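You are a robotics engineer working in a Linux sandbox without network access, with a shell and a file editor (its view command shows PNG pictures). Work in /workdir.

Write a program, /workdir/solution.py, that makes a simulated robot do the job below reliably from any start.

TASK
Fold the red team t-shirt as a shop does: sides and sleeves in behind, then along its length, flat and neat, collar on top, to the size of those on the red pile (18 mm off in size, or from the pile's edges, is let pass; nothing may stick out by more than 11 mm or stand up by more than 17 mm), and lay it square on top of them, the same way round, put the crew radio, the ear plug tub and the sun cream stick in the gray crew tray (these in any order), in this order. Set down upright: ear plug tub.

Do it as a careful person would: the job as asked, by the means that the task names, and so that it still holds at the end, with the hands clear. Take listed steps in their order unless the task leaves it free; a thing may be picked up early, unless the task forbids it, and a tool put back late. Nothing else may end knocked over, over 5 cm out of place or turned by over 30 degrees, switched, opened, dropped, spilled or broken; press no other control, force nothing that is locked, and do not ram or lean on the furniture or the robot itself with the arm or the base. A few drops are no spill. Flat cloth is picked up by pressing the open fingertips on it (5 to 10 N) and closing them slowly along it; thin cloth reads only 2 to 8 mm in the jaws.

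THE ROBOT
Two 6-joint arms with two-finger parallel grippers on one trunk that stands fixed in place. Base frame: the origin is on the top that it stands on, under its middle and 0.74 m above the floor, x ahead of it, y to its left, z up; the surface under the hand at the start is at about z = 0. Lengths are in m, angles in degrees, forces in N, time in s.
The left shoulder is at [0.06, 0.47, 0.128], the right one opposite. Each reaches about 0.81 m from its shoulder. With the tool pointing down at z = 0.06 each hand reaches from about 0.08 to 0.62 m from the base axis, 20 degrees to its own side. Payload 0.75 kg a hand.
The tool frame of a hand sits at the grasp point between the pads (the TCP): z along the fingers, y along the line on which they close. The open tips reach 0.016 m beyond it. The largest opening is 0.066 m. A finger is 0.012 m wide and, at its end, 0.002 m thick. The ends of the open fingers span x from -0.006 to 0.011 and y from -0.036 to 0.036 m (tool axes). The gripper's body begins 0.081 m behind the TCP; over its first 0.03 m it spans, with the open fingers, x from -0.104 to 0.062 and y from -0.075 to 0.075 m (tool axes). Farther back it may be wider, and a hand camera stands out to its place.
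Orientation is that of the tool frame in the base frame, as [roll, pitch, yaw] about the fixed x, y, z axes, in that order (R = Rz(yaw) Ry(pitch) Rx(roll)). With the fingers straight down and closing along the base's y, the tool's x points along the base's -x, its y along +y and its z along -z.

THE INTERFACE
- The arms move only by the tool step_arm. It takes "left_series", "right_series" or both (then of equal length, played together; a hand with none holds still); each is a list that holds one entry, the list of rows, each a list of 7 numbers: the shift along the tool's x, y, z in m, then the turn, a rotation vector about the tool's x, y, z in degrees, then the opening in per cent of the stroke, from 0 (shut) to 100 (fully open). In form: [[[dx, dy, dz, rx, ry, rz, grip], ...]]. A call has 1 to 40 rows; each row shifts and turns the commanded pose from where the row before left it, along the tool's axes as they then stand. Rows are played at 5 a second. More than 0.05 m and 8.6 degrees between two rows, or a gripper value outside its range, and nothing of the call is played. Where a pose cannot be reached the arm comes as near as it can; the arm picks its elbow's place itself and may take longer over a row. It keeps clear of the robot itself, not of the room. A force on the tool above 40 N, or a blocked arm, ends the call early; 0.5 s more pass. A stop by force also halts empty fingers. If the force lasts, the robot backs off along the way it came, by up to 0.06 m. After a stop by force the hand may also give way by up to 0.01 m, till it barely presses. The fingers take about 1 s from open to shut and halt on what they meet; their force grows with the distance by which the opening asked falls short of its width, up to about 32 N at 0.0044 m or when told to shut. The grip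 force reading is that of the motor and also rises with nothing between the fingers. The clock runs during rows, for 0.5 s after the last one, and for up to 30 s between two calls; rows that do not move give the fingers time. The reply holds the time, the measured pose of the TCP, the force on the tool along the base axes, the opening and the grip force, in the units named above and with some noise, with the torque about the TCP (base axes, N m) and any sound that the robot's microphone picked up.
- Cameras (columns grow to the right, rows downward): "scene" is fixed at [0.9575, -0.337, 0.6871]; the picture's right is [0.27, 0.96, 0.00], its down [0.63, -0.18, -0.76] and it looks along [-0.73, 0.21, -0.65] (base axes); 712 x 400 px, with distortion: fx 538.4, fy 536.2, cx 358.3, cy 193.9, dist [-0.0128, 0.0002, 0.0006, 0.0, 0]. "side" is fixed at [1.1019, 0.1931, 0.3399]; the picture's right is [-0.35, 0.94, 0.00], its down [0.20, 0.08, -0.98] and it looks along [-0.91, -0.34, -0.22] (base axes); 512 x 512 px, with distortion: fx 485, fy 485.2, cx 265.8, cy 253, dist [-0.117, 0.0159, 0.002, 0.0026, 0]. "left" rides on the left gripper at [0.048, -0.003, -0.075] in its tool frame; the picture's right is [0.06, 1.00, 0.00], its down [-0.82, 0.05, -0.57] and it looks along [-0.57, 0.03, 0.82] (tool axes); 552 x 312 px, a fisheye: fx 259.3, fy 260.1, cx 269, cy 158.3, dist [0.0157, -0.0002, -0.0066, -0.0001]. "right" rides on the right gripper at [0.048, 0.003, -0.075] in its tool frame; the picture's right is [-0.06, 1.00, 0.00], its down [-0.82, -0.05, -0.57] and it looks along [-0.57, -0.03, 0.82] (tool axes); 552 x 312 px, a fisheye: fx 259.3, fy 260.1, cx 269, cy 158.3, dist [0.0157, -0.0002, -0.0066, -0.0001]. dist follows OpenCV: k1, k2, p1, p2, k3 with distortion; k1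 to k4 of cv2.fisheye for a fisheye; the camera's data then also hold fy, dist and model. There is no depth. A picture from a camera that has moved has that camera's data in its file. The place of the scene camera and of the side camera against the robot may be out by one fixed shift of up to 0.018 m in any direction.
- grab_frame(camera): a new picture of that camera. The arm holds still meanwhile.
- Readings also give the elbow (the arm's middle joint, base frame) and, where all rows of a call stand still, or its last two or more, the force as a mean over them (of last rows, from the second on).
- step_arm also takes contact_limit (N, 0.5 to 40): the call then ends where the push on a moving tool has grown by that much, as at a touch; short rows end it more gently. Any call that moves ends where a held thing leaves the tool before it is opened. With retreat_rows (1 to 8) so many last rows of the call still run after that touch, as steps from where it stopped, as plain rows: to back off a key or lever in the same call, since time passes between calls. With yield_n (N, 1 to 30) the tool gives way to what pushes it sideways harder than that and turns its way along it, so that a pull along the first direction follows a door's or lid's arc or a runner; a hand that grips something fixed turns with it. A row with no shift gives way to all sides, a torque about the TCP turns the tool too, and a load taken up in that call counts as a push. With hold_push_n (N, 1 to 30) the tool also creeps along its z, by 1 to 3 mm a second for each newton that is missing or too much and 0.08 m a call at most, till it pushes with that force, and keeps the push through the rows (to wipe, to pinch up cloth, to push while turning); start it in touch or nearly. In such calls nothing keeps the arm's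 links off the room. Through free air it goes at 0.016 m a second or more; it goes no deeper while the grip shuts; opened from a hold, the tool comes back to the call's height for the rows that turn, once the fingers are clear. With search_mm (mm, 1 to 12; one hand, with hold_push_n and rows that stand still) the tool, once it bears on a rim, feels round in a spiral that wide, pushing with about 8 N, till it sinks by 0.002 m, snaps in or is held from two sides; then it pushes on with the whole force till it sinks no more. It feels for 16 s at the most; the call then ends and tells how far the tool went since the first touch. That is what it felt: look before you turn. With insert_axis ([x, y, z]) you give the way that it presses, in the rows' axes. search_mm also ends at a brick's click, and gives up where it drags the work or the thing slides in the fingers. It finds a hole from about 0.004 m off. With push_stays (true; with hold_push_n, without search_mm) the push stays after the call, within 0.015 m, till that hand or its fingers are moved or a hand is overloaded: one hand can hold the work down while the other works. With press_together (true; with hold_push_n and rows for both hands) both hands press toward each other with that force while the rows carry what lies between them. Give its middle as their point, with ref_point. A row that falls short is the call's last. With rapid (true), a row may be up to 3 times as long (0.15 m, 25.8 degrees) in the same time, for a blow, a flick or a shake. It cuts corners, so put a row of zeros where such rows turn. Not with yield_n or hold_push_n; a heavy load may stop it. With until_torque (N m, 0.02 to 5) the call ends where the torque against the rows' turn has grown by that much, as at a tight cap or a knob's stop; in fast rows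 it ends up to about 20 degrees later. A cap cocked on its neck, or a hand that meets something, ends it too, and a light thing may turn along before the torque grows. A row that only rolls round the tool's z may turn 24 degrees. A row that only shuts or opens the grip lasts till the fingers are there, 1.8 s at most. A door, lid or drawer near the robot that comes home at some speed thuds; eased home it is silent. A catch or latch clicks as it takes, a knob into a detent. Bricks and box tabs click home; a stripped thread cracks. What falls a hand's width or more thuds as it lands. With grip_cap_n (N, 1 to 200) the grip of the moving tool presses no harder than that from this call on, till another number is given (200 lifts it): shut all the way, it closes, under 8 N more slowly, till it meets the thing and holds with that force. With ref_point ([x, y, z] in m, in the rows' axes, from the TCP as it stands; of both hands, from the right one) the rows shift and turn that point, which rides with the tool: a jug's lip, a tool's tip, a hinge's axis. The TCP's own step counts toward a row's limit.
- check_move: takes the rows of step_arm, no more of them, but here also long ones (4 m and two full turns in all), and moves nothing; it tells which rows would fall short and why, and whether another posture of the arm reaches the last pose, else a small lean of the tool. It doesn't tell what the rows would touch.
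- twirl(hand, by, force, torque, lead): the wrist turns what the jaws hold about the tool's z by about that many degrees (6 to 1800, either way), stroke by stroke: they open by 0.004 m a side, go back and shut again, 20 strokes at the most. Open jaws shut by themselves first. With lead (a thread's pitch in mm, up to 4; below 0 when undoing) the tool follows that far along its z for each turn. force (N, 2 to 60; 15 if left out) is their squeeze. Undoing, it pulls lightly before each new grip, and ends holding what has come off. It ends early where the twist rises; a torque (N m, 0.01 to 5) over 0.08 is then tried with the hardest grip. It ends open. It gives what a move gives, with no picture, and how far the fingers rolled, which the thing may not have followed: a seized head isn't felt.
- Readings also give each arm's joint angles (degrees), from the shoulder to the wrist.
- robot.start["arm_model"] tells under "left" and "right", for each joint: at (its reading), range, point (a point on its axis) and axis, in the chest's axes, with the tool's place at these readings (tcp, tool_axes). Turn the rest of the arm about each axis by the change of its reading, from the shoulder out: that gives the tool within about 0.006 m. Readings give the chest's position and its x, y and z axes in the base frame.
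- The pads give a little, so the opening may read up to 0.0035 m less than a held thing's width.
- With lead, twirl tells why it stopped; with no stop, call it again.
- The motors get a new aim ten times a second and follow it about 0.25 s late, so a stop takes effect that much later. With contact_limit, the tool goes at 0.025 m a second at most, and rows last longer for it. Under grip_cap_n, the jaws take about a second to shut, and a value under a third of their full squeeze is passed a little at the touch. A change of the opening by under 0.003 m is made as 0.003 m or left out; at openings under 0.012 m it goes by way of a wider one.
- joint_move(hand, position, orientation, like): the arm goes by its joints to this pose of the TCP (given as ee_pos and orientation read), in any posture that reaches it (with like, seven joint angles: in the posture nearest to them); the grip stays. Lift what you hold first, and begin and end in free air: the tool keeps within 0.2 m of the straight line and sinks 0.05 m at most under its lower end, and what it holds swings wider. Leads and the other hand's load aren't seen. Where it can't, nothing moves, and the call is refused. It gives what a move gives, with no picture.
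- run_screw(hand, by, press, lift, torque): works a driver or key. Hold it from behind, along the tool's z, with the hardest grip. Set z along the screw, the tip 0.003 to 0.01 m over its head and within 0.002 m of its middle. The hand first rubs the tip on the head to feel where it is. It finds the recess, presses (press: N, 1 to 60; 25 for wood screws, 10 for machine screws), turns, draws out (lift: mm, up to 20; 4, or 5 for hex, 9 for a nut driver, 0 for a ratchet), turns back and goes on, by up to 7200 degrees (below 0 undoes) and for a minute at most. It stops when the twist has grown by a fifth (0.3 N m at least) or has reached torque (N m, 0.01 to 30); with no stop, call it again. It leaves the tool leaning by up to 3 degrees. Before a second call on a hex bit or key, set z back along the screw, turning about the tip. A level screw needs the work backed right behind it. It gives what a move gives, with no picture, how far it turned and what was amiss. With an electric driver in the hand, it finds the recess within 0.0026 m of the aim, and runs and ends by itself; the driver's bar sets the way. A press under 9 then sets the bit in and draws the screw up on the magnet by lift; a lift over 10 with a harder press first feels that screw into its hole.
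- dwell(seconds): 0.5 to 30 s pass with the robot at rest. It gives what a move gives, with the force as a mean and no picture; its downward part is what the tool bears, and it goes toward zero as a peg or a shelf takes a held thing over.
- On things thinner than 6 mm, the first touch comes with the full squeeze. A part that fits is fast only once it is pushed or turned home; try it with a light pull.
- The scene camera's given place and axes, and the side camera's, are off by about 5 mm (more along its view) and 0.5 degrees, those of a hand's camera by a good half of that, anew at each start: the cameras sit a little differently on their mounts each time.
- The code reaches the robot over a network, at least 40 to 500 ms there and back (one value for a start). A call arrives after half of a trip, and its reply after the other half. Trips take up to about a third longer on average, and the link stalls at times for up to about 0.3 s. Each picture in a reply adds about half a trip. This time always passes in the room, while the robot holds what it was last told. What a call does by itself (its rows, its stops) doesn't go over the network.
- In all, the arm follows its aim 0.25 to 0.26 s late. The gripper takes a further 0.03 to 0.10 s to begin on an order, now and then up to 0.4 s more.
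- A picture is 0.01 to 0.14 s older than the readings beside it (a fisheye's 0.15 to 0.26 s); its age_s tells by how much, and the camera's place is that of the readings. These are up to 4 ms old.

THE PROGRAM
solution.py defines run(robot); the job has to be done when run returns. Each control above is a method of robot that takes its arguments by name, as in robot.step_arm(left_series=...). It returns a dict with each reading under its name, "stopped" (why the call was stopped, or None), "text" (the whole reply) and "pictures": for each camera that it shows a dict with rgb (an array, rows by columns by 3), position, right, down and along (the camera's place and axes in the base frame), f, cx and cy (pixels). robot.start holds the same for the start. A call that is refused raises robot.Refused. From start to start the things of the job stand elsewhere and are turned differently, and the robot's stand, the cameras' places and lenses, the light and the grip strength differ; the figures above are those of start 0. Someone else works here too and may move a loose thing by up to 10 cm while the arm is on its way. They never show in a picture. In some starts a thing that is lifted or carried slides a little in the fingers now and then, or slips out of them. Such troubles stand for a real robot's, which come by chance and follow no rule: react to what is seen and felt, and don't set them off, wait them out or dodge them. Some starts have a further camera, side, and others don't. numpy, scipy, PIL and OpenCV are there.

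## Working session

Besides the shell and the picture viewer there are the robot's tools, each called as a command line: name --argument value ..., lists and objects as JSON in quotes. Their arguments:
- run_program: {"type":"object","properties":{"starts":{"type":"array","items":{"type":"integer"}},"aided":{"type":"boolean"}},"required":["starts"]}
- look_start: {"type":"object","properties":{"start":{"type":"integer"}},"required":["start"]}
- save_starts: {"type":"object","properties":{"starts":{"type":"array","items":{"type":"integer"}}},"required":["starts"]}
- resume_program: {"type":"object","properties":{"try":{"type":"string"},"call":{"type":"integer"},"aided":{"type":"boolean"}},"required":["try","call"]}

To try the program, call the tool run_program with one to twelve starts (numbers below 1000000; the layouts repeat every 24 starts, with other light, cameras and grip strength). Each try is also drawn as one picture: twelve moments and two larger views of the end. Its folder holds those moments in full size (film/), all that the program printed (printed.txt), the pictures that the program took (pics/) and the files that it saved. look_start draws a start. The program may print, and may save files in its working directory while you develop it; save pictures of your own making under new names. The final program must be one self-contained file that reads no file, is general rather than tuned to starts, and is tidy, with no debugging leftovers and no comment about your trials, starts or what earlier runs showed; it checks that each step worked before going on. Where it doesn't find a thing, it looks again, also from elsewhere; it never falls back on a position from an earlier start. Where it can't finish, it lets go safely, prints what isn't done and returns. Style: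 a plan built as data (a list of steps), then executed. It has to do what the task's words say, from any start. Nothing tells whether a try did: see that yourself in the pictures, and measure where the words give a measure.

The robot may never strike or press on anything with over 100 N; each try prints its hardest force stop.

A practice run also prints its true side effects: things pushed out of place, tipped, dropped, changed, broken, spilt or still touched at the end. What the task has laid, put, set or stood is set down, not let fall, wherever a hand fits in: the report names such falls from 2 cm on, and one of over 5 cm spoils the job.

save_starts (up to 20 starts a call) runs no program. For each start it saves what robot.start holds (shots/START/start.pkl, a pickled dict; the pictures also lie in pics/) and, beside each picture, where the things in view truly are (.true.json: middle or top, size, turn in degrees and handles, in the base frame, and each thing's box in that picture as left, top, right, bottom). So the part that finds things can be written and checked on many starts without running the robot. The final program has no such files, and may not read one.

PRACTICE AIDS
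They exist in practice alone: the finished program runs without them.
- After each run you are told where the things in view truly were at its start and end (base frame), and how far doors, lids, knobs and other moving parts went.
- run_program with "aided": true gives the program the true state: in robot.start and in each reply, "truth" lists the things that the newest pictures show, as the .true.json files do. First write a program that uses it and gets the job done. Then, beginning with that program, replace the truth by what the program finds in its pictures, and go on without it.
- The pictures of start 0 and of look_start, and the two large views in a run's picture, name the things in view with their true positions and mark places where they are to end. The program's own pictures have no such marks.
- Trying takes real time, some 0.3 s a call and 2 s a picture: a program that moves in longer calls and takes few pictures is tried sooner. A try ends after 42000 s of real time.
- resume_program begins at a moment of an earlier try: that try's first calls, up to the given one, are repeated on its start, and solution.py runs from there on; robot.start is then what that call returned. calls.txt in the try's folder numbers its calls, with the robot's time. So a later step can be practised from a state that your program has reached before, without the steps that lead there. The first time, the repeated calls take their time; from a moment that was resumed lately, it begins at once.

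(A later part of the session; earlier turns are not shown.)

```bash
cd /workdir && cat src/00_head.py src/10_geometry.py src/20_arm.py
```

```text
"""Fold the team t-shirt, lay it on the pile and put the crew's things in the tray."""
from collections import namedtuple
from dataclasses import dataclass

import cv2
import numpy as np
from scipy import ndimage
from scipy.spatial.transform import Rotation

HANDS = ("left", "right")
UP = np.array([0.0, 0.0, 1.0])


class Failed(Exception):
    """A step did not work."""


# ---------------------------------------------------------------- geometry

def turn(vector):
    """Rotation matrix of a rotation vector in degrees."""
    return cv2.Rodrigues(np.radians(np.asarray(vector, float)))[0]


def turn_of(matrix):
    """Rotation vector in degrees of a rotation matrix."""
    return Rotation.from_matrix(matrix).as_rotvec(degrees=True)


def heading(yaw):
    """Level unit vector that points yaw degrees to the left of straight ahead."""
    return np.array([np.cos(np.radians(yaw)), np.sin(np.radians(yaw)), 0.0])


def unit(vector):
    return vector / (np.linalg.norm(vector, axis=-1, keepdims=True) + 1e-12)


def tool_axes(yaw=0.0, lean=0.0, roll=0.0):
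    """Fingers down and the camera facing yaw; the tips lean ahead of it and roll to its left."""
    return turn(UP * yaw) @ turn([roll, 0, 0]) @ turn([0, -lean, 0]) @ np.diag([-1.0, 1.0, -1.0])


@dataclass
class Frame:
    """A place and a direction on the table: u runs along yaw, v to its left."""
    x: float
    y: float
    yaw: float

    def at(self, u, v, z=0.0):
        return np.array([self.x, self.y, z]) + u * heading(self.yaw) + v * heading(self.yaw + 90)

    def to_table(self, points):
        return np.asarray(points) @ turn(UP * self.yaw)[:2, :2].T + [self.x, self.y]

    def to_own(self, points):
        return (np.asarray(points)[..., :2] - [self.x, self.y]) @ turn(UP * self.yaw)[:2, :2]


def nearest_side(points, polygon):
    """For each point the index of the polygon's nearest side and the distance to it."""
    sides = np.roll(polygon, -1, 0) - polygon
    offsets = points[:, None] - polygon[None]
    along = np.clip((offsets * sides).sum(-1) / (sides ** 2).sum(-1), 0, 1)
    distances = np.linalg.norm(offsets - along[..., None] * sides, axis=-1)
    return distances.argmin(1), distances.min(1)


def robust_fit(residuals_for, start, spread, scales):
    """Gauss-Newton fit with a Cauchy loss, held to start by a prior of the given spread.

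    residuals_for(x) pairs up the data at x and returns the residual function for these pairs.
    """
    x, spread = np.array(start, float), np.asarray(spread, float)
    for scale in scales:
        residuals = residuals_for(x)
        r = residuals(x)
        jacobian = np.stack([(residuals(x + step) - r) * 1e3 for step in np.diag(spread * 1e-3)], 1)
        weighted = jacobian.T / (1 + (r / scale) ** 2) / max(scale, 1.0) ** 2
        x -= spread * np.linalg.solve(weighted @ jacobian + np.eye(len(x)), weighted @ r + (x - start) / spread)
    return x, residuals_for(x)(x)


# ---------------------------------------------------------------- arms

UPPER_ARM, ELBOW_OFFSET, FOREARM, HAND = 0.306, 11.31, 0.300, 0.200
TIP = 0.016                     # fingertips beyond the TCP
STROKE = 0.066
WRIST_REACH = 0.590             # from the shoulder, short of a stretched arm
ROW_TIME, ROW_SHIFT, ROW_TURN, ROWS_PER_CALL = 0.2, 0.049, 8.4, 40

# Where a hand is to be: the point between the fingertips, the tool's axes, the opening.
Pose = namedtuple("Pose", "tip axes opening", defaults=(None, None, None))


class Arm:
    """One arm: its kinematics, the errors of its readings, and the sag and friction of its joints."""

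    # Joint offsets (degrees), shift of the base, shift and turn of the camera on its mount.
    ERROR_SPREAD = np.array([0.7, 0.4, 0.5, 2, 2, 4, 0.005, 0.002, 0.002, 0.002, 0.002, 0.002, 0.3, 0.3, 0.3])

    def __init__(self, name):
        self.name = name
        self.side = 1 if name == "left" else -1
        self.shoulder = np.array([0.06, 0.47 * self.side, 0.128])
        self.errors = np.zeros(len(self.ERROR_SPREAD))
        self.aim = None             # the TCP pose that the robot was last told
        self.pose = None            # the true pose that this aim is meant to give
        self.trend = np.zeros(6)    # the way in which each joint last moved, -1 to 1

    def forward(self, q):
        """TCP and tool axes for joint angles in degrees."""
        waist = turn(UP * q[0])
        forearm = waist @ turn([0, q[1] + q[2], 0])
        axes = forearm @ turn(UP * q[3]) @ turn([0, q[4], 0]) @ turn(UP * q[5])
        upper = waist @ turn([0, q[1] + ELBOW_OFFSET, 0])
        return self.shoulder + UPPER_ARM * upper[:, 2] + FOREARM * forearm[:, 2] + HAND * axes[:, 2], axes

    def inverse(self, tcp, axes):
        wrist = tcp - HAND * axes[:, 2] - self.shoulder
        bend = np.arccos(np.clip((wrist @ wrist - UPPER_ARM ** 2 - FOREARM ** 2) / (2 * UPPER_ARM * FOREARM), -1, 1))
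        upper = (np.arctan2(np.hypot(*wrist[:2]), wrist[2])
                 - np.arctan2(FOREARM * np.sin(bend), UPPER_ARM + FOREARM * np.cos(bend)))
        waist, upper, bend = np.degrees([np.arctan2(wrist[1], wrist[0]), upper, bend])
        m = (turn(UP * waist) @ turn([0, upper + bend, 0])).T @ axes
        wrist_angles = np.arctan2(m[1, 2], m[0, 2]), np.arccos(np.clip(m[2, 2], -1, 1)), np.arctan2(m[2, 1], -m[2, 0])
        return np.array([waist, upper - ELBOW_OFFSET, bend + ELBOW_OFFSET, *np.degrees(wrist_angles)])

    def read(self, reply):
        """TCP and tool axes as the motors tell them."""
        return (np.array(reply[self.name + "_ee_pos"]),
                Rotation.from_euler("xyz", reply[self.name + "_orientation"], degrees=True).as_matrix())

    def true_tcp(self, q, errors=None):
        errors = self.errors if errors is None else errors
        tcp, axes = self.forward(q + errors[:6])
        return tcp + errors[6:9], axes

    def true_pose(self, reply):
        tcp, axes = self.true_tcp(self.inverse(*self.read(reply)))
        return Pose(tcp + TIP * axes[:, 2], axes, reply[self.name + "_width"])

    def joints_for(self, pose):
        return self.inverse(pose.tip - TIP * pose.axes[:, 2] - self.errors[6:9], pose.axes) - self.errors[:6]

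    def stretch(self, tip, axes):
        return np.linalg.norm(tip - (TIP + HAND) * axes[:, 2] - self.errors[6:9] - self.shoulder)

    def within_reach(self, pose):
        """The pose, tilted about the fingertips just as far as it takes to reach it."""
        axes, outward = pose.axes, unit(pose.tip - self.shoulder)
        for _ in range(360):
            if self.stretch(pose.tip, axes) <= WRIST_REACH:
                return pose._replace(axes=axes)
            axes = turn(0.25 * unit(np.cross(axes[:, 2], outward))) @ axes
        raise Failed(f"the {self.name} hand cannot reach {np.round(pose.tip, 2)}")

    def aim_for(self, q):
        """The TCP pose to command so that the joints come to rest at q despite sag and friction."""
        upper, forearm = np.sin(np.radians([q[1] + ELBOW_OFFSET, q[1] + q[2]]))
        direction = self.forward(q)[1][:, 2]
        ahead, aside = direction @ heading(q[0]), direction @ heading(q[0] + 90)
        sag = np.array([0, 0.16 + 0.8 * upper + 0.63 * forearm + 0.18 * ahead, 0.28 * forearm + 0.2 * ahead,
                        -0.45 * aside * forearm, 0, 0])
        friction = np.array([0.07, 0.12 + 0.5 * abs(sag[1]), 0.28 + 0.3 * abs(sag[2]), 0.13, 0.18, 0.14])
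        return self.forward(q - sag + friction * self.trend)

    def row_to(self, pose):
        """The step_arm row that leads to pose; the arm's state is carried on to it."""
        q = self.joints_for(pose)
        self.trend = np.clip(self.trend + (q - self.joints_for(self.pose)) / 0.1, -1, 1)
        tcp, axes = self.aim_for(q)
        shift, rotation = self.aim[1].T @ (tcp - self.aim[0]), turn_of(self.aim[1].T @ axes)
        shift *= min(1.0, ROW_SHIFT / (np.linalg.norm(shift) + 1e-12))
        rotation *= min(1.0, ROW_TURN / (np.linalg.norm(rotation) + 1e-12))
        self.aim, self.pose = (self.aim[0] + self.aim[1] @ shift, self.aim[1] @ turn(rotation)), pose
        return [float(value) for value in (*shift, *rotation, np.clip(100 * pose.opening / STROKE, 0, 100))]


def between(a, b, share):
    return Pose(a.tip + share * (b.tip - a.tip), a.axes @ turn(share * turn_of(a.axes.T @ b.axes)), b.opening)


class Rig:
    """The robot, moved by true fingertip poses in the base frame."""

    def __init__(self, robot):
        self.robot = robot
        self.reply = robot.start
        self.arms = {name: Arm(name) for name in HANDS}
        self.scene_errors = np.zeros(6)
        for arm in self.arms.values():
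            self.take_reading_as_aim(arm)

    def take_reading_as_aim(self, arm):
        opening = arm.pose.opening if arm.pose else self.width(arm.name)
        arm.aim, arm.trend = arm.read(self.reply), np.zeros(6)
        arm.pose = arm.true_pose(self.reply)._replace(opening=opening)

    def where(self, hand):
        return self.arms[hand].true_pose(self.reply)

    def width(self, hand):
        return self.reply[hand + "_width"]

    def jump(self, hand, pose):
        """Go through free air by the joints, which also makes the commanded pose known exactly."""
        arm = self.arms[hand]
        tcp, axes = arm.forward(arm.joints_for(pose))
        angles = Rotation.from_matrix(axes).as_euler("xyz", degrees=True)
        self.reply = self.robot.joint_move(hand=hand, position=tcp.tolist(), orientation=angles.tolist())
        arm.aim, arm.pose, arm.trend = (tcp, axes), pose._replace(opening=arm.pose.opening), np.zeros(6)
        if self.reply["stopped"]:
            self.take_reading_as_aim(arm)
            raise Failed(f"the {hand} arm was stopped: {self.reply['stopped']}")

    def route(self, ways, speed=0.15, turn_speed=35.0, rest=0, start=None):
        """One pose a row for each hand, straight from way point to way point, the hands in step.

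        What a way point leaves out stays as it was.
        """
        rows = {hand: [start[hand][-1] if start else self.arms[hand].pose] for hand in ways}
        for points in zip(*ways.values()):
            legs = {hand: (rows[hand][-1], Pose(*(old if new is None else new
                                                  for old, new in zip(rows[hand][-1], point))))
                    for hand, point in zip(ways, points)}
            seconds = max(max(np.linalg.norm(b.tip - a.tip) / speed,
                              np.linalg.norm(turn_of(a.axes.T @ b.axes)) / turn_speed) for a, b in legs.values())
            count = max(1, int(np.ceil(seconds / ROW_TIME - 0.01)))
            for hand, (a, b) in legs.items():
                rows[hand] += [between(a, b, (i + 1) / count) for i in range(count)]
        return {hand: (start[hand] if start else []) + poses[1:] + poses[-1:] * rest for hand, poses in rows.items()}

    def play(self, rows, **options):
        """Play one pose a row. Returns why the robot stopped, or None."""
        rows = {hand: [self.arms[hand].within_reach(pose) for pose in poses] for hand, poses in rows.items()}
        for first in range(0, len(next(iter(rows.values()))), ROWS_PER_CALL):
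            series = {hand + "_series": [[self.arms[hand].row_to(pose) for pose in poses[first:first + ROWS_PER_CALL]]]
                      for hand, poses in rows.items()}
            self.reply = self.robot.step_arm(**series, **options)
            stopped = self.reply["stopped"] or ("out of reach" if "out of reach" in self.reply["text"] else None)
            if stopped:
                for hand in rows:
                    self.take_reading_as_aim(self.arms[hand])
                return stopped
        return None

    def run(self, rows, **options):
        stopped = self.play(rows, **options)
        if stopped:
            raise Failed(f"the move ended early: {stopped}")

    def move(self, ways, **pace):
        self.run(self.route(ways, **pace))

    def look(self, camera):
        picture = self.robot.grab_frame(camera=camera)["pictures"][camera]
        return View(self, camera, picture)
```

```bash
cd /workdir && cat src/30_vision.py src/40_calibrate.py; cat dev/dbg.py dev/b.sh dev/e5.py dev/mont.py dev/cam.py
```

```text
# ---------------------------------------------------------------- pictures

class View:
    """A picture with its camera, whose place is corrected by what is known of the errors."""

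    def __init__(self, rig, camera, picture):
        self.rig, self.camera, self.picture = rig, camera, picture
        self.rgb = cv2.GaussianBlur(picture["rgb"].astype(np.float32), (0, 0), 0.8)
        self.given = (np.asarray(picture["position"], float),
                      np.column_stack([picture["right"], picture["down"], picture["along"]]))
        if camera in HANDS:
            arm = rig.arms[camera]
            tcp, axes = arm.read(rig.reply)
            self.joints = arm.inverse(tcp, axes)
            self.given = axes.T @ (self.given[0] - tcp), axes.T @ self.given[1]
        self.focal = np.array([picture["f"], picture.get("fy", picture["f"])])
        self.centre = np.array([picture["cx"], picture["cy"]])
        self.lens = np.asarray(picture.get("dist", np.zeros(5)), float)
        self.fisheye = picture.get("model") == "fisheye"

    def place(self, errors=None):
        """The camera's true position and axes."""
        position, axes = self.given
        if self.camera not in HANDS:
            errors = self.rig.scene_errors if errors is None else errors
            return position + errors[:3], axes @ turn(errors[3:])
        arm = self.rig.arms[self.camera]
        errors = arm.errors if errors is None else errors
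        tcp, tool = arm.true_tcp(self.joints, errors)
        return tcp + tool @ (position + errors[9:12]), tool @ turn(errors[12:15]) @ axes

    def rays(self, pixels):
        """Unit rays through pixels, in the camera's axes."""
        flat = (np.asarray(pixels, float).reshape(-1, 2) - self.centre) / self.focal
        if not len(flat):
            return np.zeros((0, 3))
        if not self.fisheye:
            flat = cv2.undistortPoints(flat[:, None], np.eye(3), self.lens)[:, 0]
            return unit(np.c_[flat, np.ones(len(flat))])
        angle = radius = np.linalg.norm(flat, axis=1)
        for _ in range(6):
            angle = radius / np.polyval([*self.lens[3::-1], 1], angle ** 2)
        return np.c_[unit(flat) * np.sin(angle)[:, None], np.cos(angle)]

    def pixels(self, points):
        """Pixels of points in the base frame; far outside the picture for those behind the camera."""
        position, axes = self.place()
        own = (np.asarray(points, float) - position) @ axes
        angle = np.arctan2(np.linalg.norm(own[..., :2], axis=-1), own[..., 2])[..., None]
        if self.fisheye:
            flat = unit(own[..., :2]) * angle * np.polyval([*self.lens[3::-1], 1], angle ** 2)
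        else:
            k1, k2, p1, p2, k3 = self.lens
            a, b = np.moveaxis(own[..., :2] / np.maximum(own[..., 2:], 1e-3), -1, 0)
            r2 = a * a + b * b
            gain = np.polyval([k3, k2, k1, 1], r2)
            flat = np.stack([a * gain + 2 * p1 * a * b + p2 * (r2 + 2 * a * a),
                             b * gain + 2 * p2 * a * b + p1 * (r2 + 2 * b * b)], -1)
        return np.where(angle < (1.3 if self.fisheye else 0.85), flat * self.focal + self.centre, -1e4)

    def on_level(self, rays, z, errors=None):
        """Where rays meet the level z."""
        position, axes = self.place(errors)
        rays = rays @ axes.T
        return position[:2] + rays[:, :2] * ((z - position[2]) / np.minimum(rays[:, 2], -0.02))[:, None]

    def sample(self, image, points):
        """Values of an image of this view at points of the base frame; 0 outside it."""
        pixels = self.pixels(points).astype(np.float32)
        return cv2.remap(image.astype(np.float32), pixels[..., 0], pixels[..., 1], cv2.INTER_LINEAR)

    def red(self):
        r, g, b = np.moveaxis(self.rgb, -1, 0)
        return ndimage.binary_opening((r - g > 0.2 * (r + g + 20)) & (r > 35) & (g - b < 0.25 * (r - g)))

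    def pale(self):
        return (self.rgb.min(-1) > 75) & (self.rgb.min(-1) > 0.75 * self.rgb.max(-1))

    def cloth_edge(self):
        """Pixels, to a fraction, where red cloth ends against the pale table."""
        mask = ndimage.binary_fill_holes(self.red())
        contours = cv2.findContours(mask.astype(np.uint8), cv2.RETR_EXTERNAL, cv2.CHAIN_APPROX_NONE)[0]
        pixels = np.vstack([np.zeros((0, 2), int)] + [c[:, 0] for c in contours if len(c) > 60])
        slope = np.gradient(cv2.GaussianBlur(mask.astype(np.float32), (0, 0), 2.0))
        outward = -unit(np.stack(slope[::-1], -1)[pixels[:, 1], pixels[:, 0]])
        steps = np.arange(-5, 6.01, 0.25)
        across = pixels[:, None] + steps[:, None] * outward[:, None]
        green = ndimage.map_coordinates(self.rgb[..., 1], [across[..., 1], across[..., 0]], order=1)
        inside, outside = green[:, :8], green[:, -10:]
        clear = ((outside.mean(1) > np.maximum(70, 1.7 * inside.mean(1))) & (inside.min(1) > 0)
                 & (outside.min(1) > 0.8 * outside.mean(1)))
        rise = np.gradient(green, axis=1)
        rise = np.maximum(rise - 0.5 * rise.max(1, keepdims=True), 0)
        return (pixels + outward * ((rise * steps).sum(1) / (rise.sum(1) + 1e-9))[:, None])[clear]


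def table_grid(x_range, y_range, step, z):
    x, y = np.meshgrid(np.arange(*x_range, step), np.arange(*y_range, step), indexing="ij")
    return np.stack([x, y, np.full_like(x, z)], -1)


# ---------------------------------------------------------------- the open shirt, and calibration on it

# The shirt's pattern: u from the collar's tips to the hem, v across; one half, then mirrored.
HALF_PATTERN = np.array([(0.0175, 0), (0.0155, 0.0241), (0.0088, 0.0469), (0, 0.0573), (0.0125, 0.0705),
                         (0.0503, 0.1688), (0.1198, 0.2854), (0.2239, 0.2199), (0.2067, 0.182), (0.5036, 0.182)])
PATTERN = np.vstack([HALF_PATTERN, (HALF_PATTERN * [1, -1])[:0:-1]])
SHIRT_LENGTH, SHIRT_HALF_WIDTH = HALF_PATTERN[-1]
CLOTH_Z = 0.003

# Looks at the open shirt for the left hand, mirrored for the right: u, v, height, yaw, lean, roll.
CALIBRATION_LOOKS = [(0.10, 0.14, 0.22, 0, -15, 0), (0.16, 0.20, 0.13, 35, 0, 0), (0.05, 0.06, 0.08, 0, 0, 0),
                     (0.16, 0.16, 0.12, -40, 0, 22), (0.26, 0.20, 0.17, -85, 0, 0), (0.36, 0.22, 0.10, -110, 10, 0),
                     (0.38, 0.16, 0.09, -20, 15, -20), (0.30, 0.14, 0.18, 10, 5, 0)]


def rest_pose(hand):
    return Pose(np.array([0.24, 0.36 if hand == "left" else -0.36, 0.24]), tool_axes(), STROKE)


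def match_open_shirt(views):
    """The rough place of the open shirt, and the share of its pattern that is seen to be red."""
    step, corner = 0.005, np.array([-0.1, -0.7])
    grid = table_grid((corner[0], 0.9), (corner[1], 0.7), step, CLOTH_Z)
    evidence = np.clip(sum(view.sample(view.red() * 1.0 - view.pale(), grid) for view in views), -1, 1)
    best = (-np.inf, None)
    for yaw in range(-30, 31, 3):
        outline = Frame(0.15, 0.42, yaw).to_table(PATTERN) / step
        inside = cv2.fillPoly(np.zeros((155, 168), np.uint8), [np.round(outline[:, ::-1]).astype(np.int32)], 1)
        template = 2.0 * inside - cv2.dilate(inside, np.ones((9, 9), np.uint8))
        scores = cv2.matchTemplate(evidence, template.astype(np.float32), cv2.TM_CCORR) / np.abs(template).sum()
        place = corner + step * np.array(np.unravel_index(scores.argmax(), scores.shape)) + [0.15, 0.42]
        best = max(best, (scores.max(), Frame(*place, yaw)), key=lambda pair: pair[0])
    return best[1], best[0]


def calibrate(rig, views, shirt):
    """Fit the shirt's place and the errors of both arms and the scene camera to the shirt's outline."""
    count = len(Arm.ERROR_SPREAD)
    share = {"left": slice(3, 3 + count), "right": slice(3 + count, 3 + 2 * count), "scene": slice(3 + 2 * count, None)}
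    edges = [(view, view.rays(view.cloth_edge()[::4])) for view in views]

    def residuals_for(x):
        pairs = []
        for view, rays in edges:
            errors = x[share[view.camera]]
            own = Frame(*x[:3]).to_own(view.on_level(rays, CLOTH_Z, errors))
            side, distance = nearest_side(own, PATTERN)
            keep = (distance < 0.04) & (rays @ view.place(errors)[1][2] < -0.35)
            pairs.append((view, rays[keep], side[keep]))

        def residuals(x):
            corners = np.c_[Frame(*x[:3]).to_table(PATTERN), np.full(len(PATTERN), CLOTH_Z)]
            out = []
            for view, rays, side in pairs:
                position, axes = view.place(x[share[view.camera]])
                planes = unit(np.cross(corners - position, np.roll(corners, -1, 0) - position)) @ axes
                out.append((rays * planes[side]).sum(1) * view.focal[0])
            return np.concatenate(out)
        return residuals

    spread = np.r_[0.05, 0.05, 5, Arm.ERROR_SPREAD, Arm.ERROR_SPREAD, [0.012] * 3, [0.5] * 3]
    start = np.r_[shirt.x, shirt.y, shirt.yaw, np.zeros(len(spread) - 3)]
    x, misfit = robust_fit(residuals_for, start, spread, [16, 16, 12, 8, 8, 6, 4, 4, 3, 2, 2, 1.5, 1, 1, 0.7, 0.7, 0.7])
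    if len(misfit) < 400 or np.median(np.abs(misfit)) > 0.8:
        raise Failed("the shirt's outline does not fit the pictures")
    rig.scene_errors = x[share["scene"]]
    for arm in rig.arms.values():
        joints = arm.joints_for(arm.pose)
        arm.errors = x[share[arm.name]]
        tcp, axes = arm.true_tcp(joints)
        arm.pose = Pose(tcp + TIP * axes[:, 2], axes, arm.pose.opening)
    return Frame(*x[:3]), misfit


def find_open_shirt(rig):
    views = [rig.look("scene")]
    for hand, arm in rig.arms.items():
        rig.move({hand: [Pose(np.array([0.20, 0.18 * arm.side, 0.24]), tool_axes(-20 * arm.side, -10), STROKE)]}, rest=2)
        views.append(rig.look(hand))
        rig.move({hand: [rest_pose(hand)]})
    shirt, score = match_open_shirt(views)
    if score < 0.5:
        raise Failed("the open shirt is not to be seen")
    for hand, arm in rig.arms.items():
        for u, v, z, yaw, lean, roll in CALIBRATION_LOOKS:
            axes = tool_axes(shirt.yaw + yaw * arm.side, lean, roll * arm.side)
            rig.move({hand: [Pose(shirt.at(u, v * arm.side, z), axes)]}, rest=2)
            views.append(rig.look(hand))
        rig.move({hand: [rest_pose(hand)]})
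    return calibrate(rig, views, shirt) + (views, shirt, score)


import pickle, json, time
np.set_printoptions(linewidth=200, suppress=True, precision=4)
T0 = time.time()
def say(rig, tag, hands=HANDS):
    for h in hands:
        w = rig.where(h); a = rig.arms[h]; L = rig.reply
        print(f"{tag:9s} t={L['time_s']:.1f} rt={time.time()-T0:.0f} {h[0]} tip={np.round(w.tip*1e3,1)} err={np.round((w.tip-a.pose.tip)*1e3,1)} rerr={np.round(turn_of(w.axes@a.pose.axes.T),1)} F={L[h+'_ft_force']} w={L[h+'_width']} g={L[h+'_grip_force']}")
def dump_views(views, name):
    out = []
    for v in views:
        p, A = v.place(); c = dict(v.picture); c['position'] = p; c['right'], c['down'], c['along'] = A.T; c['name'] = v.camera; out.append(c)
    pickle.dump(out, open(name + '.pkl', 'wb'))
def state(rig, **more):
    d = dict(scene=rig.scene_errors.tolist(), **more)
    for h, a in rig.arms.items():
        d[h] = dict(errors=a.errors.tolist(), aim=[x.tolist() for x in a.aim], pose=[a.pose.tip.tolist(), a.pose.axes.tolist(), a.pose.opening], trend=a.trend.tolist())
    return d
def restore(rig, d):
    rig.scene_errors = np.array(d['scene'])
    for h, a in rig.arms.items():
        e = d[h]; a.errors = np.array(e['errors']); a.aim = tuple(np.array(x) for x in e['aim']); a.pose = Pose(np.array(e['pose'][0]), np.array(e['pose'][1]), e['pose'][2]); a.trend = np.array(e['trend'])
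class Counted:
    """counts calls so that checkpoints can name their call number"""
    def __init__(s, robot, n=0): s._r = robot; s.n = n; s.start = robot.start; s.Refused = robot.Refused; s.truth = robot.start.get('truth')
    def __getattr__(s, name):
        f = getattr(s._r, name)
        def g(*a, **k):
            s.n += 1; r = f(*a, **k)
            if r.get('truth'): s.truth = r['truth']
            return r
        return g
def checkpoint(rig, tag, **more):
    json.dump(state(rig, call=rig.robot.n, **more), open(f'ck_{tag}.json', 'w')); print('checkpoint', tag, 'call', rig.robot.n)
def true_shirt(rig):
    return [t for t in rig.robot.truth or [] if t['name'] == 'red team t-shirt']
#!/bin/bash
# b.sh exp.py [checkpoint.json]
cd /workdir
cat src/[0-8]*.py dev/dbg.py > solution.py
if [ -n "$2" ]; then echo "CK = json.loads('''$(cat $2)''')" >> solution.py; python3 -c "import json;print('resume at call',json.load(open('$2'))['call'])"; fi
cat $1 >> solution.py; python3 -m py_compile solution.py; date
def run(robot):
    rig = Rig(Counted(robot))
    for h in HANDS:
        rig.jump(h, rest_pose(h)); say(rig, 'jump', [h])
    t = time.time()
    shirt, misfit, views, rough, score = find_open_shirt(rig)
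    print(rough, score, shirt, len(misfit), np.median(np.abs(misfit)), time.time() - t)
    for a in rig.arms.values(): print(a.name, np.round(a.errors[:6], 1), np.round(a.errors[6:12] * 1e3, 1), np.round(a.errors[12:], 2))
    print(rig.scene_errors)
    dump_views(views, 'cal')
    checkpoint(rig, 'cal', shirt=[shirt.x, shirt.y, shirt.yaw])
    for h, a in rig.arms.items():
        for u, v, z, lean in ((0.47, 0.1075, 0.1, 35), (0.47, 0.1075, 0.03, 35), (0.47, 0.0, 0.1, 45), (0.47, 0.12, 0.03, 35), (0.3, 0, 0.1, 0), (0.055, -0.05, 0.03, 0), (0.07, 0.05, 0.2, 0), (0.055, -0.05, 0.03, 0)):
            rig.move({h: [Pose(shirt.at(u, v * a.side, z), tool_axes(0, lean))]}); say(rig, 'go', [h])
        rig.move({h: [rest_pose(h)]})
import sys, cv2, numpy as np, glob, os
# usage: mont.py run out cols height ids...
run,out,cols,H=sys.argv[1],sys.argv[2],int(sys.argv[3]),int(sys.argv[4])
d=glob.glob(f'runs/{run}*')[0]
fs=[]
for a in sys.argv[5:]:
    fs+=sorted(glob.glob(f'{d}/pics/{a}*.png')) or sorted(glob.glob(f'{d}/{a}*.png')) or sorted(glob.glob(f'{d}/**/{a}*.png',recursive=True))
ims=[]
for f in fs:
    im=cv2.imread(f); im=cv2.resize(im,(int(im.shape[1]*H/im.shape[0]),H),interpolation=cv2.INTER_AREA if H<im.shape[0] else cv2.INTER_CUBIC)
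    cv2.putText(im,os.path.basename(f)[:-4],(4,16),0,0.55,(0,255,255),1); ims.append(im)
rows=[np.hstack(ims[i:i+cols]) for i in range(0,len(ims),cols)]
W=max(r.shape[1] for r in rows)
cv2.imwrite(f'view/{out}.png',np.vstack([np.pad(r,((0,0),(0,W-r.shape[1]),(0,0))) for r in rows]))
import numpy as np, cv2, json, pickle
def project(c, P):
    P=np.asarray(P,float); sh=P.shape[:-1]; P=P.reshape(-1,3)-np.asarray(c['position'])
    x=P@np.asarray(c['right']); y=P@np.asarray(c['down']); z=P@np.asarray(c['along'])
    k=c['dist']
    if c['model']=='fisheye':
        r=np.hypot(x,y)+1e-12; t=np.arctan2(r,z); t2=t*t
        td=t*(1+t2*(k[0]+t2*(k[1]+t2*(k[2]+t2*k[3]))))
        u=x/r*td; v=y/r*td; bad=t>1.35
    else:
        zz=np.maximum(z,1e-3); a=x/zz; b=y/zz; r2=a*a+b*b
        g=1+r2*(k[0]+r2*(k[1]+r2*k[4]))
        u=a*g+2*k[2]*a*b+k[3]*(r2+2*a*a); v=b*g+k[2]*(r2+2*b*b)+2*k[3]*a*b; bad=(z<1e-3)|(r2>1.5)
    o=np.stack([u*c['f']+c['cx'],v*c['fy']+c['cy']],-1); o[bad]=-1e4
    return o.reshape(sh+(2,))
def ortho(c,rgb,x0=0.0,x1=0.7,y0=-0.55,y1=0.7,z=0.003,res=0.001,grid=True):
    xs=np.arange(x0,x1,res); ys=np.arange(y0,y1,res)
    X,Y=np.meshgrid(xs,ys,indexing='ij')
    uv=project(c,np.stack([X,Y,np.full_like(X,z)],-1)).astype(np.float32)
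    im=cv2.remap(rgb,uv[...,0],uv[...,1],cv2.INTER_CUBIC)
    if grid:
        im=im.copy()
        for x in np.arange(np.ceil(x0*10-1e-6)/10,x1,0.1):
            i=int(round((x-x0)/res)); im[i,::4]=(0,255,255); cv2.putText(im,f'{x:.1f}',(2,i+12),0,0.4,(0,255,255),1)
        for y in np.arange(np.ceil(y0*10-1e-6)/10,y1,0.1):
            j=int(round((y-y0)/res)); im[::4,j]=(0,255,255); cv2.putText(im,f'{y:.1f}',(j+2,12),0,0.4,(0,255,255),1)
    return im
def load(png):
    c=json.load(open(png[:-4]+'.json')); rgb=cv2.imread(png)[:,:,::-1].copy(); return c,rgb

from scipy import ndimage as ndi
from scipy.spatial.transform import Rotation as Rot
from scipy.optimize import least_squares
def rays(c,uv):
    """unit rays in camera axes"""
    K=np.array([[c['f'],0,c['cx']],[0,c['fy'],c['cy']],[0,0,1.]]); uv=np.asarray(uv,float).reshape(-1,2); k=np.asarray(c['dist'],float)
    if c['model']=='fisheye':
        a=(uv-[c['cx'],c['cy']])/[c['f'],c['fy']]; td=np.linalg.norm(a,axis=1)+1e-12; t=td.copy()
        for _ in range(6): t2=t*t; t=td/(1+t2*(k[0]+t2*(k[1]+t2*(k[2]+t2*k[3]))))
        return np.c_[a/td[:,None]*np.sin(t)[:,None],np.cos(t)]
    a=cv2.undistortPoints(uv[:,None],K,k)[:,0]; d=np.c_[a,np.ones(len(a))]
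    return d/np.linalg.norm(d,axis=1)[:,None]
def axes(c): return np.c_[c['right'],c['down'],c['along']]
def redness(rgb):
    f=cv2.GaussianBlur(rgb.astype(np.float32),(0,0),0.8)
    return f,(f[...,0]-f[...,1])/(f[...,0]+f[...,1]+20)
def red_mask(rgb):
    f,r=redness(rgb)
    m=(r>0.2)&(f[...,0]>35)&((f[...,1]-f[...,2])<0.25*(f[...,0]-f[...,1]))
    return ndi.binary_opening(m,iterations=1)
def edges(rgb):
    f,r=redness(rgb); m=ndi.binary_fill_holes(red_mask(rgb))
    cs,_=cv2.findContours(m.astype(np.uint8),cv2.RETR_EXTERNAL,cv2.CHAIN_APPROX_NONE)
    cs=[c[:,0] for c in cs if len(c)>60]
    if not cs: return np.zeros((0,2))
    p=np.vstack(cs).astype(float)
    s=cv2.GaussianBlur(m.astype(np.float32),(0,0),2.0); gy,gx=np.gradient(s)
    i=p.astype(int); n=-np.c_[gx[i[:,1],i[:,0]],gy[i[:,1],i[:,0]]]; n/=np.linalg.norm(n,axis=1)[:,None]+1e-9
    t=np.arange(-5,6.01,0.25); q=p[:,None]+t[None,:,None]*n[:,None]
    G=ndi.map_coordinates(f[...,1],[q[...,1],q[...,0]],order=1,mode='constant',cval=0)
    lo=G[:,:8].mean(1); hi=G[:,-10:].mean(1)
    ok=(hi>1.7*lo)&(hi>70)&(G[:,:8].min(1)>0)&(G[:,-10:].min(1)>0.8*hi)
    d=np.maximum(np.gradient(G,axis=1),0); d=np.maximum(d-0.5*d.max(1)[:,None],0)
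    tt=(d*t).sum(1)/(d.sum(1)+1e-9)
    return (p+tt[:,None]*n)[ok]
def poly_dist(P,poly):
    a=poly; b=np.roll(poly,-1,0); e=b-a; L=np.linalg.norm(e,axis=1); e=e/L[:,None]
    d=P[:,None]-a[None]; t=np.clip((d*e).sum(-1),0,L); r=d-t[...,None]*e; D=np.linalg.norm(r,axis=-1); j=D.argmin(1); k=np.arange(len(P))
    return D[k,j]*np.sign(r[k,j,0]*e[j,1]-r[k,j,1]*e[j,0]),j
HALF=[(0.016,0),(0.014,0.03),(0.009,0.047),(0,0.058),(0.011,0.071),(0.044,0.153),(0.114,0.276),(0.220,0.222),(0.206,0.182),(0.5,0.182)]
def shirt_poly(half=HALF):
    h=np.array(half); return np.vstack([h,(h*[1,-1])[:0:-1]])
def on_plane(pos,A,d,z):
    w=d@A.T; return (pos+w*((z-pos[2])/np.minimum(w[:,2],-0.05))[:,None])[:,:2]
```

```bash
cd /workdir && cat dev/e2.py; cat runs/008_start15/printed.txt | head -40; ls runs/005_start15 runs/005_start15/film; cat runs/008_start15/ck_cal.json
```

```text
TIP = 0.016
def tcp(tip, R): return np.asarray(tip, float) - TIP * R[:, 2]
def tip_cmd(b, h): return b.p[h] + TIP * b.R[h][:, 2]
def tip_meas(b, h):
    p, R = b.meas(h); return p + TIP * R[:, 2]

def pinch(b, pts, Rs, opening, depth=0.011):
    H = list(pts)
    b.go({h: [(tcp(pts[h] + [0, 0, 0.10], Rs[h]), Rs[h], opening), (tcp(pts[h] + [0, 0, 0.03], Rs[h]),)] for h in H}, v=0.2, still=2); b.say('above', H)
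    off = {h: (tip_cmd(b, h) - tip_meas(b, h)) for h in H}
    b.go({h: [(tcp(pts[h] + off[h] + [0, 0, 0.016], Rs[h]),)] for h in H}, v=0.05, still=2); b.say('near', H)
    off = {h: (tip_cmd(b, h) - tip_meas(b, h)) for h in H}
    b.snap(*H)
    b.go({h: [(tcp(pts[h] + off[h] + [0, 0, 0.003 - depth], Rs[h]),)] for h in H}, v=0.05); b.say('press', H)
    b.play({h: [(b.p[h] + [0, 0, 0.0002 * (-1) ** i], b.R[h], g) for i, g in enumerate(list(np.linspace(opening, 0, 7)[1:]) + [0, 0])] for h in H}); b.say('closed', H)
    return {h: pts[h] + off[h] * [1, 1, 0] for h in H}

def side_fold(b, s, xh, yc, yend, opening, lean, pull=0.004):
    """s=-1: right side"""
    hh, sh = ('right', 'left') if s < 0 else ('left', 'right')
    y0 = yc + s * 0.1075
    pts = {hh: np.array([xh - 0.03, y0, 0.]), sh: np.array([xh - 0.445, y0, 0.])}
    Rs = {hh: tool(0, lean, 0), sh: tool(0, 0, 0)}
    c = pinch(b, pts, Rs, opening)
    b.snap('scene', 'side', 'left', 'right')
    L = pts[hh][0] - pts[sh][0] + pull
    drag = (yend - y0) * s
    def pose(ih, zh, isn, zs):
        a = c[hh] + [0, -s * ih, zh]; q = c[sh] + [0, -s * isn, zs]
        dx = np.sqrt(L * L - (ih - isn) ** 2 - (zh - zs) ** 2) - (L - pull)
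        a = a + [dx * 0.7, 0, 0]; q = q - [dx * 0.3, 0, 0]
        return a, q
    Hh, Hs = 0.115, 0.205
    ih, isn = Hh - 0.02 - drag, Hs - 0.02 - drag
    ways = {hh: [], sh: []}
    for f in (0.15, 0.4, 0.7, 1.0):
        a, q = pose(ih * f ** 1.7, 0.01 + Hh * f, isn * f ** 1.7, 0.01 + Hs * f)
        R = tool(0, lean + 12 * f, 0)
        ways[hh].append((tcp(a, R), R)); ways[sh].append((tcp(q, Rs[sh]),))
    b.go(ways, v=0.15); b.say('up')
    b.snap('scene', 'side', 'left', 'right')
    ways = {hh: [], sh: []}
    a, q = pose(ih * 0.5 - drag * 0.5, Hh * 0.53, isn * 0.5 - drag * 0.5, Hs * 0.53)
    R = tool(0, lean + 6, 0)
    b.go({hh: [(tcp(a, R), R)], sh: [(tcp(q, Rs[sh]),)]}, v=0.15); b.say('mid')
    b.snap('scene', 'side')
    a, q = pose(-drag, 0.012, -drag, 0.012)
    b.go({hh: [(tcp(a, Rs[hh]), Rs[hh])], sh: [(tcp(q, Rs[sh]),)]}, v=0.12); b.say('down')
    b.snap('scene', 'side', 'left', 'right')
    b.go({h: [(b.p[h] + [0, s * 0.012, 0.004], None, 60), (b.p[h] + [0, s * 0.025, 0.02], None, 70), (b.p[h] + [0, s * 0.025, 0.10],)] for h in (hh, sh)}, v=0.06); b.say('let go')
    b.snap('left', 'right')
    park(b)
    b.snap('scene', 'side'); print(b.shirt())

def park(b):
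    b.go({'left': [([0.25, 0.33, 0.25], tool())], 'right': [([0.25, -0.33, 0.25], tool())]}, v=0.25, w=42)

def run(robot):
    b = Bot(robot); b.tr = robot.start['truth']
    sh = b.shirt(); xh = sh['own_corners'][0][0]; yc = sh['centre'][1]
    opening = 60 if xh > 0.6 else 40
    side_fold(b, -1, xh, yc, -0.1075, opening, 35 if xh > 0.6 else 22)
    sh = b.shirt(); c = sh['own_corners'][1]
    side_fold(b, 1, c[0], c[1] - 0.182, c[1] - 0.182 + 0.1075, opening, 30 if xh > 0.6 else 15)
jump      t=1.5 rt=1 l tip=[241.9 359.3 237.4] err=[ 1.9 -0.7 -2.6] rerr=[ 0.3  0.2 -0.2] F=[4.4, -2.0, 1.8] w=0.0659 g=0.1
jump      t=2.8 rt=2 r tip=[ 240.5 -359.2  237.7] err=[ 0.5  0.8 -2.3] rerr=[-0.5  0.8  0. ] F=[4.4, 3.0, 3.5] w=0.0659 g=0.0
Frame(x=np.float64(0.12499999999999999), y=np.float64(0.04500000000000004), yaw=0) 0.8427966321037207 Frame(x=np.float64(0.13481963430691418), y=np.float64(0.04938171806422597), yaw=np.float64(-0.3339443991842031)) 2482 0.18923419253014784 55.895870208740234
left [ 0.3 -0.2 -0.2 -1.6 -2.2  0.6] [-1.5 -0.7 -3.2  2.5  0.7 -3.9] [-0.1  -0.21 -0.03]
right [ 0.5  0.2 -0.  -2.5 -0.9 -2.1] [-1.4  0.6  0.9 -2.7  0.9 -0.3] [ 0.05  0.22 -0.03]
[ 0.0162  0.0013 -0.0069  0.3133  0.2095  0.4736]
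checkpoint cal call 43
go        t=75.0 rt=61 l tip=[604.9 154.3 101.2] err=[-0.5  0.2  1.2] rerr=[0.  0.3 0.2] F=[-5.9, 6.5, -0.7] w=0.0659 g=0.0
go        t=76.4 rt=62 l tip=[604.6 154.1  32.9] err=[-0.9 -0.1  2.9] rerr=[-0.1  0.1  0.1] F=[1.3, -1.2, 2.8] w=0.0659 g=0.0
go        t=78.2 rt=63 l tip=[603.6  45.2 100.4] err=[-1.2 -1.4  0.4] rerr=[-0.1  0.1 -0.2] F=[-9.6, 11.2, -0.4] w=0.0659 g=0.1
go        t=80.0 rt=64 l tip=[606.  167.3  28.5] err=[ 0.5  0.6 -1.5] rerr=[ 0.2 -0.   0.3] F=[9.6, -8.0, -2.7] w=0.0659 g=0.0
go        t=82.4 rt=65 l tip=[433.4  48.  102.6] err=[-1.4  0.3  2.6] rerr=[ 0.2 -0.2 -0.2] F=[-8.2, 10.9, -2.5] w=0.0659 g=0.1
go        t=85.0 rt=67 l tip=[188.3  -4.   33.6] err=[-1.2 -3.1  3.6] rerr=[-0.3 -0.  -0.2] F=[1.4, -3.2, 1.7] w=0.0659 g=0.0
go        t=87.2 rt=68 l tip=[203.3 100.  198.1] err=[-1.8  1.  -1.9] rerr=[-0.2 -0.1  0. ] F=[0.6, -0.7, -4.0] w=0.0659 g=0.0
go        t=89.3 rt=70 l tip=[188.9  -0.1  32.5] err=[-0.6  0.8  2.5] rerr=[0.1 0.1 0.4] F=[-1.2, 8.0, -0.1] w=0.0659 g=0.1
go        t=97.4 rt=75 r tip=[603.2 -62.3 100.1] err=[-0.9 -1.4  0.1] rerr=[-0.1  0.2 -0.1] F=[-11.4, -10.4, -1.9] w=0.0659 g=0.2
go        t=98.8 rt=76 r tip=[603.7 -61.7  32. ] err=[-0.5 -0.8  2. ] rerr=[-0.1  0.1  0. ] F=[-2.5, -1.9, 2.6] w=0.0659 g=0.1
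go        t=100.6 rt=77 r tip=[603.1  46.3 101.1] err=[-1.8 -0.3  1.1] rerr=[0.2 0.2 0.1] F=[1.7, 1.3, 1.9] w=0.0659 g=0.1
go        t=102.4 rt=78 r tip=[605.8 -74.   31.1] err=[ 1.7 -0.6  1.1] rerr=[-0.2  0.  -0.2] F=[-11.4, -10.8, 0.4] w=0.0659 g=0.0
go        t=104.8 rt=79 r tip=[434.2  46.2 102.7] err=[-0.6 -1.5  2.7] rerr=[-0.1 -0.3  0.2] F=[7.0, 9.5, -0.8] w=0.0659 g=0.1
go        t=107.4 rt=81 r tip=[188.2  98.5  29.2] err=[-2.  -0.6 -0.8] rerr=[0.1 0.1 0.3] F=[0.7, 2.6, 2.7] w=0.0659 g=0.0
go        t=109.7 rt=83 r tip=[205.5  -1.  200.7] err=[1.  0.1 0.7] rerr=[-0.1  0.2 -0.3] F=[1.0, 2.0, -3.4] w=0.0659 g=0.0
go        t=112.0 rt=84 r tip=[190.1  98.9  32.6] err=[-0.  -0.2  2.6] rerr=[0.3 0.  0.1] F=[-1.1, -2.0, 0.2] w=0.0659 g=0.0
runs/005_start15:
calls.txt
film
film.png
pics
printed.txt
solution.py

runs/005_start15/film:
00_0s.png
01_13s.png
02_13s.png
03_21s.png
04_23s.png
05_30s.png
06_37s.png
07_48s.png
08_52s.png
09_59s.png
10_66s.png
11_67s.png
{"scene": [0.01624864674056148, 0.0013213955055179614, -0.00692543781240037, 0.3133188956554471, 0.20949098101199798, 0.47363891602715885], "call": 43, "shirt": [0.13481963430691418, 0.04938171806422597, -0.3339443991842031], "left": {"errors": [0.3081403121586385, -0.20191800886219116, -0.24868340008211276, -1.5940295271093694, -2.1918610134515943, 0.5594223933103933, -0.001505171599072039, -0.0006760194125983489, -0.003205112176322978, 0.0025479639509103646, 0.0007031432664729572, -0.003857540702905399, -0.09777385620966254, -0.20676013963803488, -0.027653493869576336], "aim": [[0.23730772213942541, 0.36141491514487817, 0.25905101442794576], [[-0.999957034054492, 0.001541864346442036, 0.009140716562773986], [0.0014668376807651215, 0.9999652298056019, -0.008208993059480701], [-0.00915305589200076, -0.00819523240484861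, -0.9999245270187482]]], "pose": [[0.24337814669293792, 0.35070321333905113, 0.23914116099375582], [[-0.999654905292627, 0.007773467909233327, 0.025092698560594585], [0.0065737076776288365, 0.9988473958853467, -0.04754646254381603], [-0.025433377513767817, -0.04736510244605765, -0.9985537994412302]], 0.066], "trend": [1.0, -1.0, 1.0, -1.0, 1.0, 1.0]}, "right": {"errors": [0.5458833652372709, 0.23936766977072424, -0.0036170230228824833, -2.4609033261235305, -0.9087359923796255, -2.0886954509223177, -0.0013939736212706005, 0.0006323805222825838, 0.0008538700414821881, -0.0027334928294801587, 0.0009201611520905062, -0.0002805520829071277, 0.04539592898976067, 0.2208933304812238, -0.029043870293445503], "aim": [[0.23730772213942541, -0.3614149151448781, 0.25905101442794576], [[-0.9999570340544921, -0.0015418643464425112, 0.009140716562774093], [-0.0014668376807646384, 0.999965229805601, 0.008208993059480498], [-0.009153055892000639, 0.00819523240484881, -0.9999245270187485]]], "pose": [[0.2457291819099103, -0.363430481578072, 0.24020041227229363], [[-0.9986334378058078, -0.040925783105094746, 0.032501341101384425], [-0.041906068887633194, 0.998668781587338, -0.03007567244878408], [-0.031227204270295232, -0.031396575610985765, -0.9990190772719832]], 0.066], "trend": [-1.0, -1.0, 1.0, 1.0, 1.0, -1.0]}}
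```

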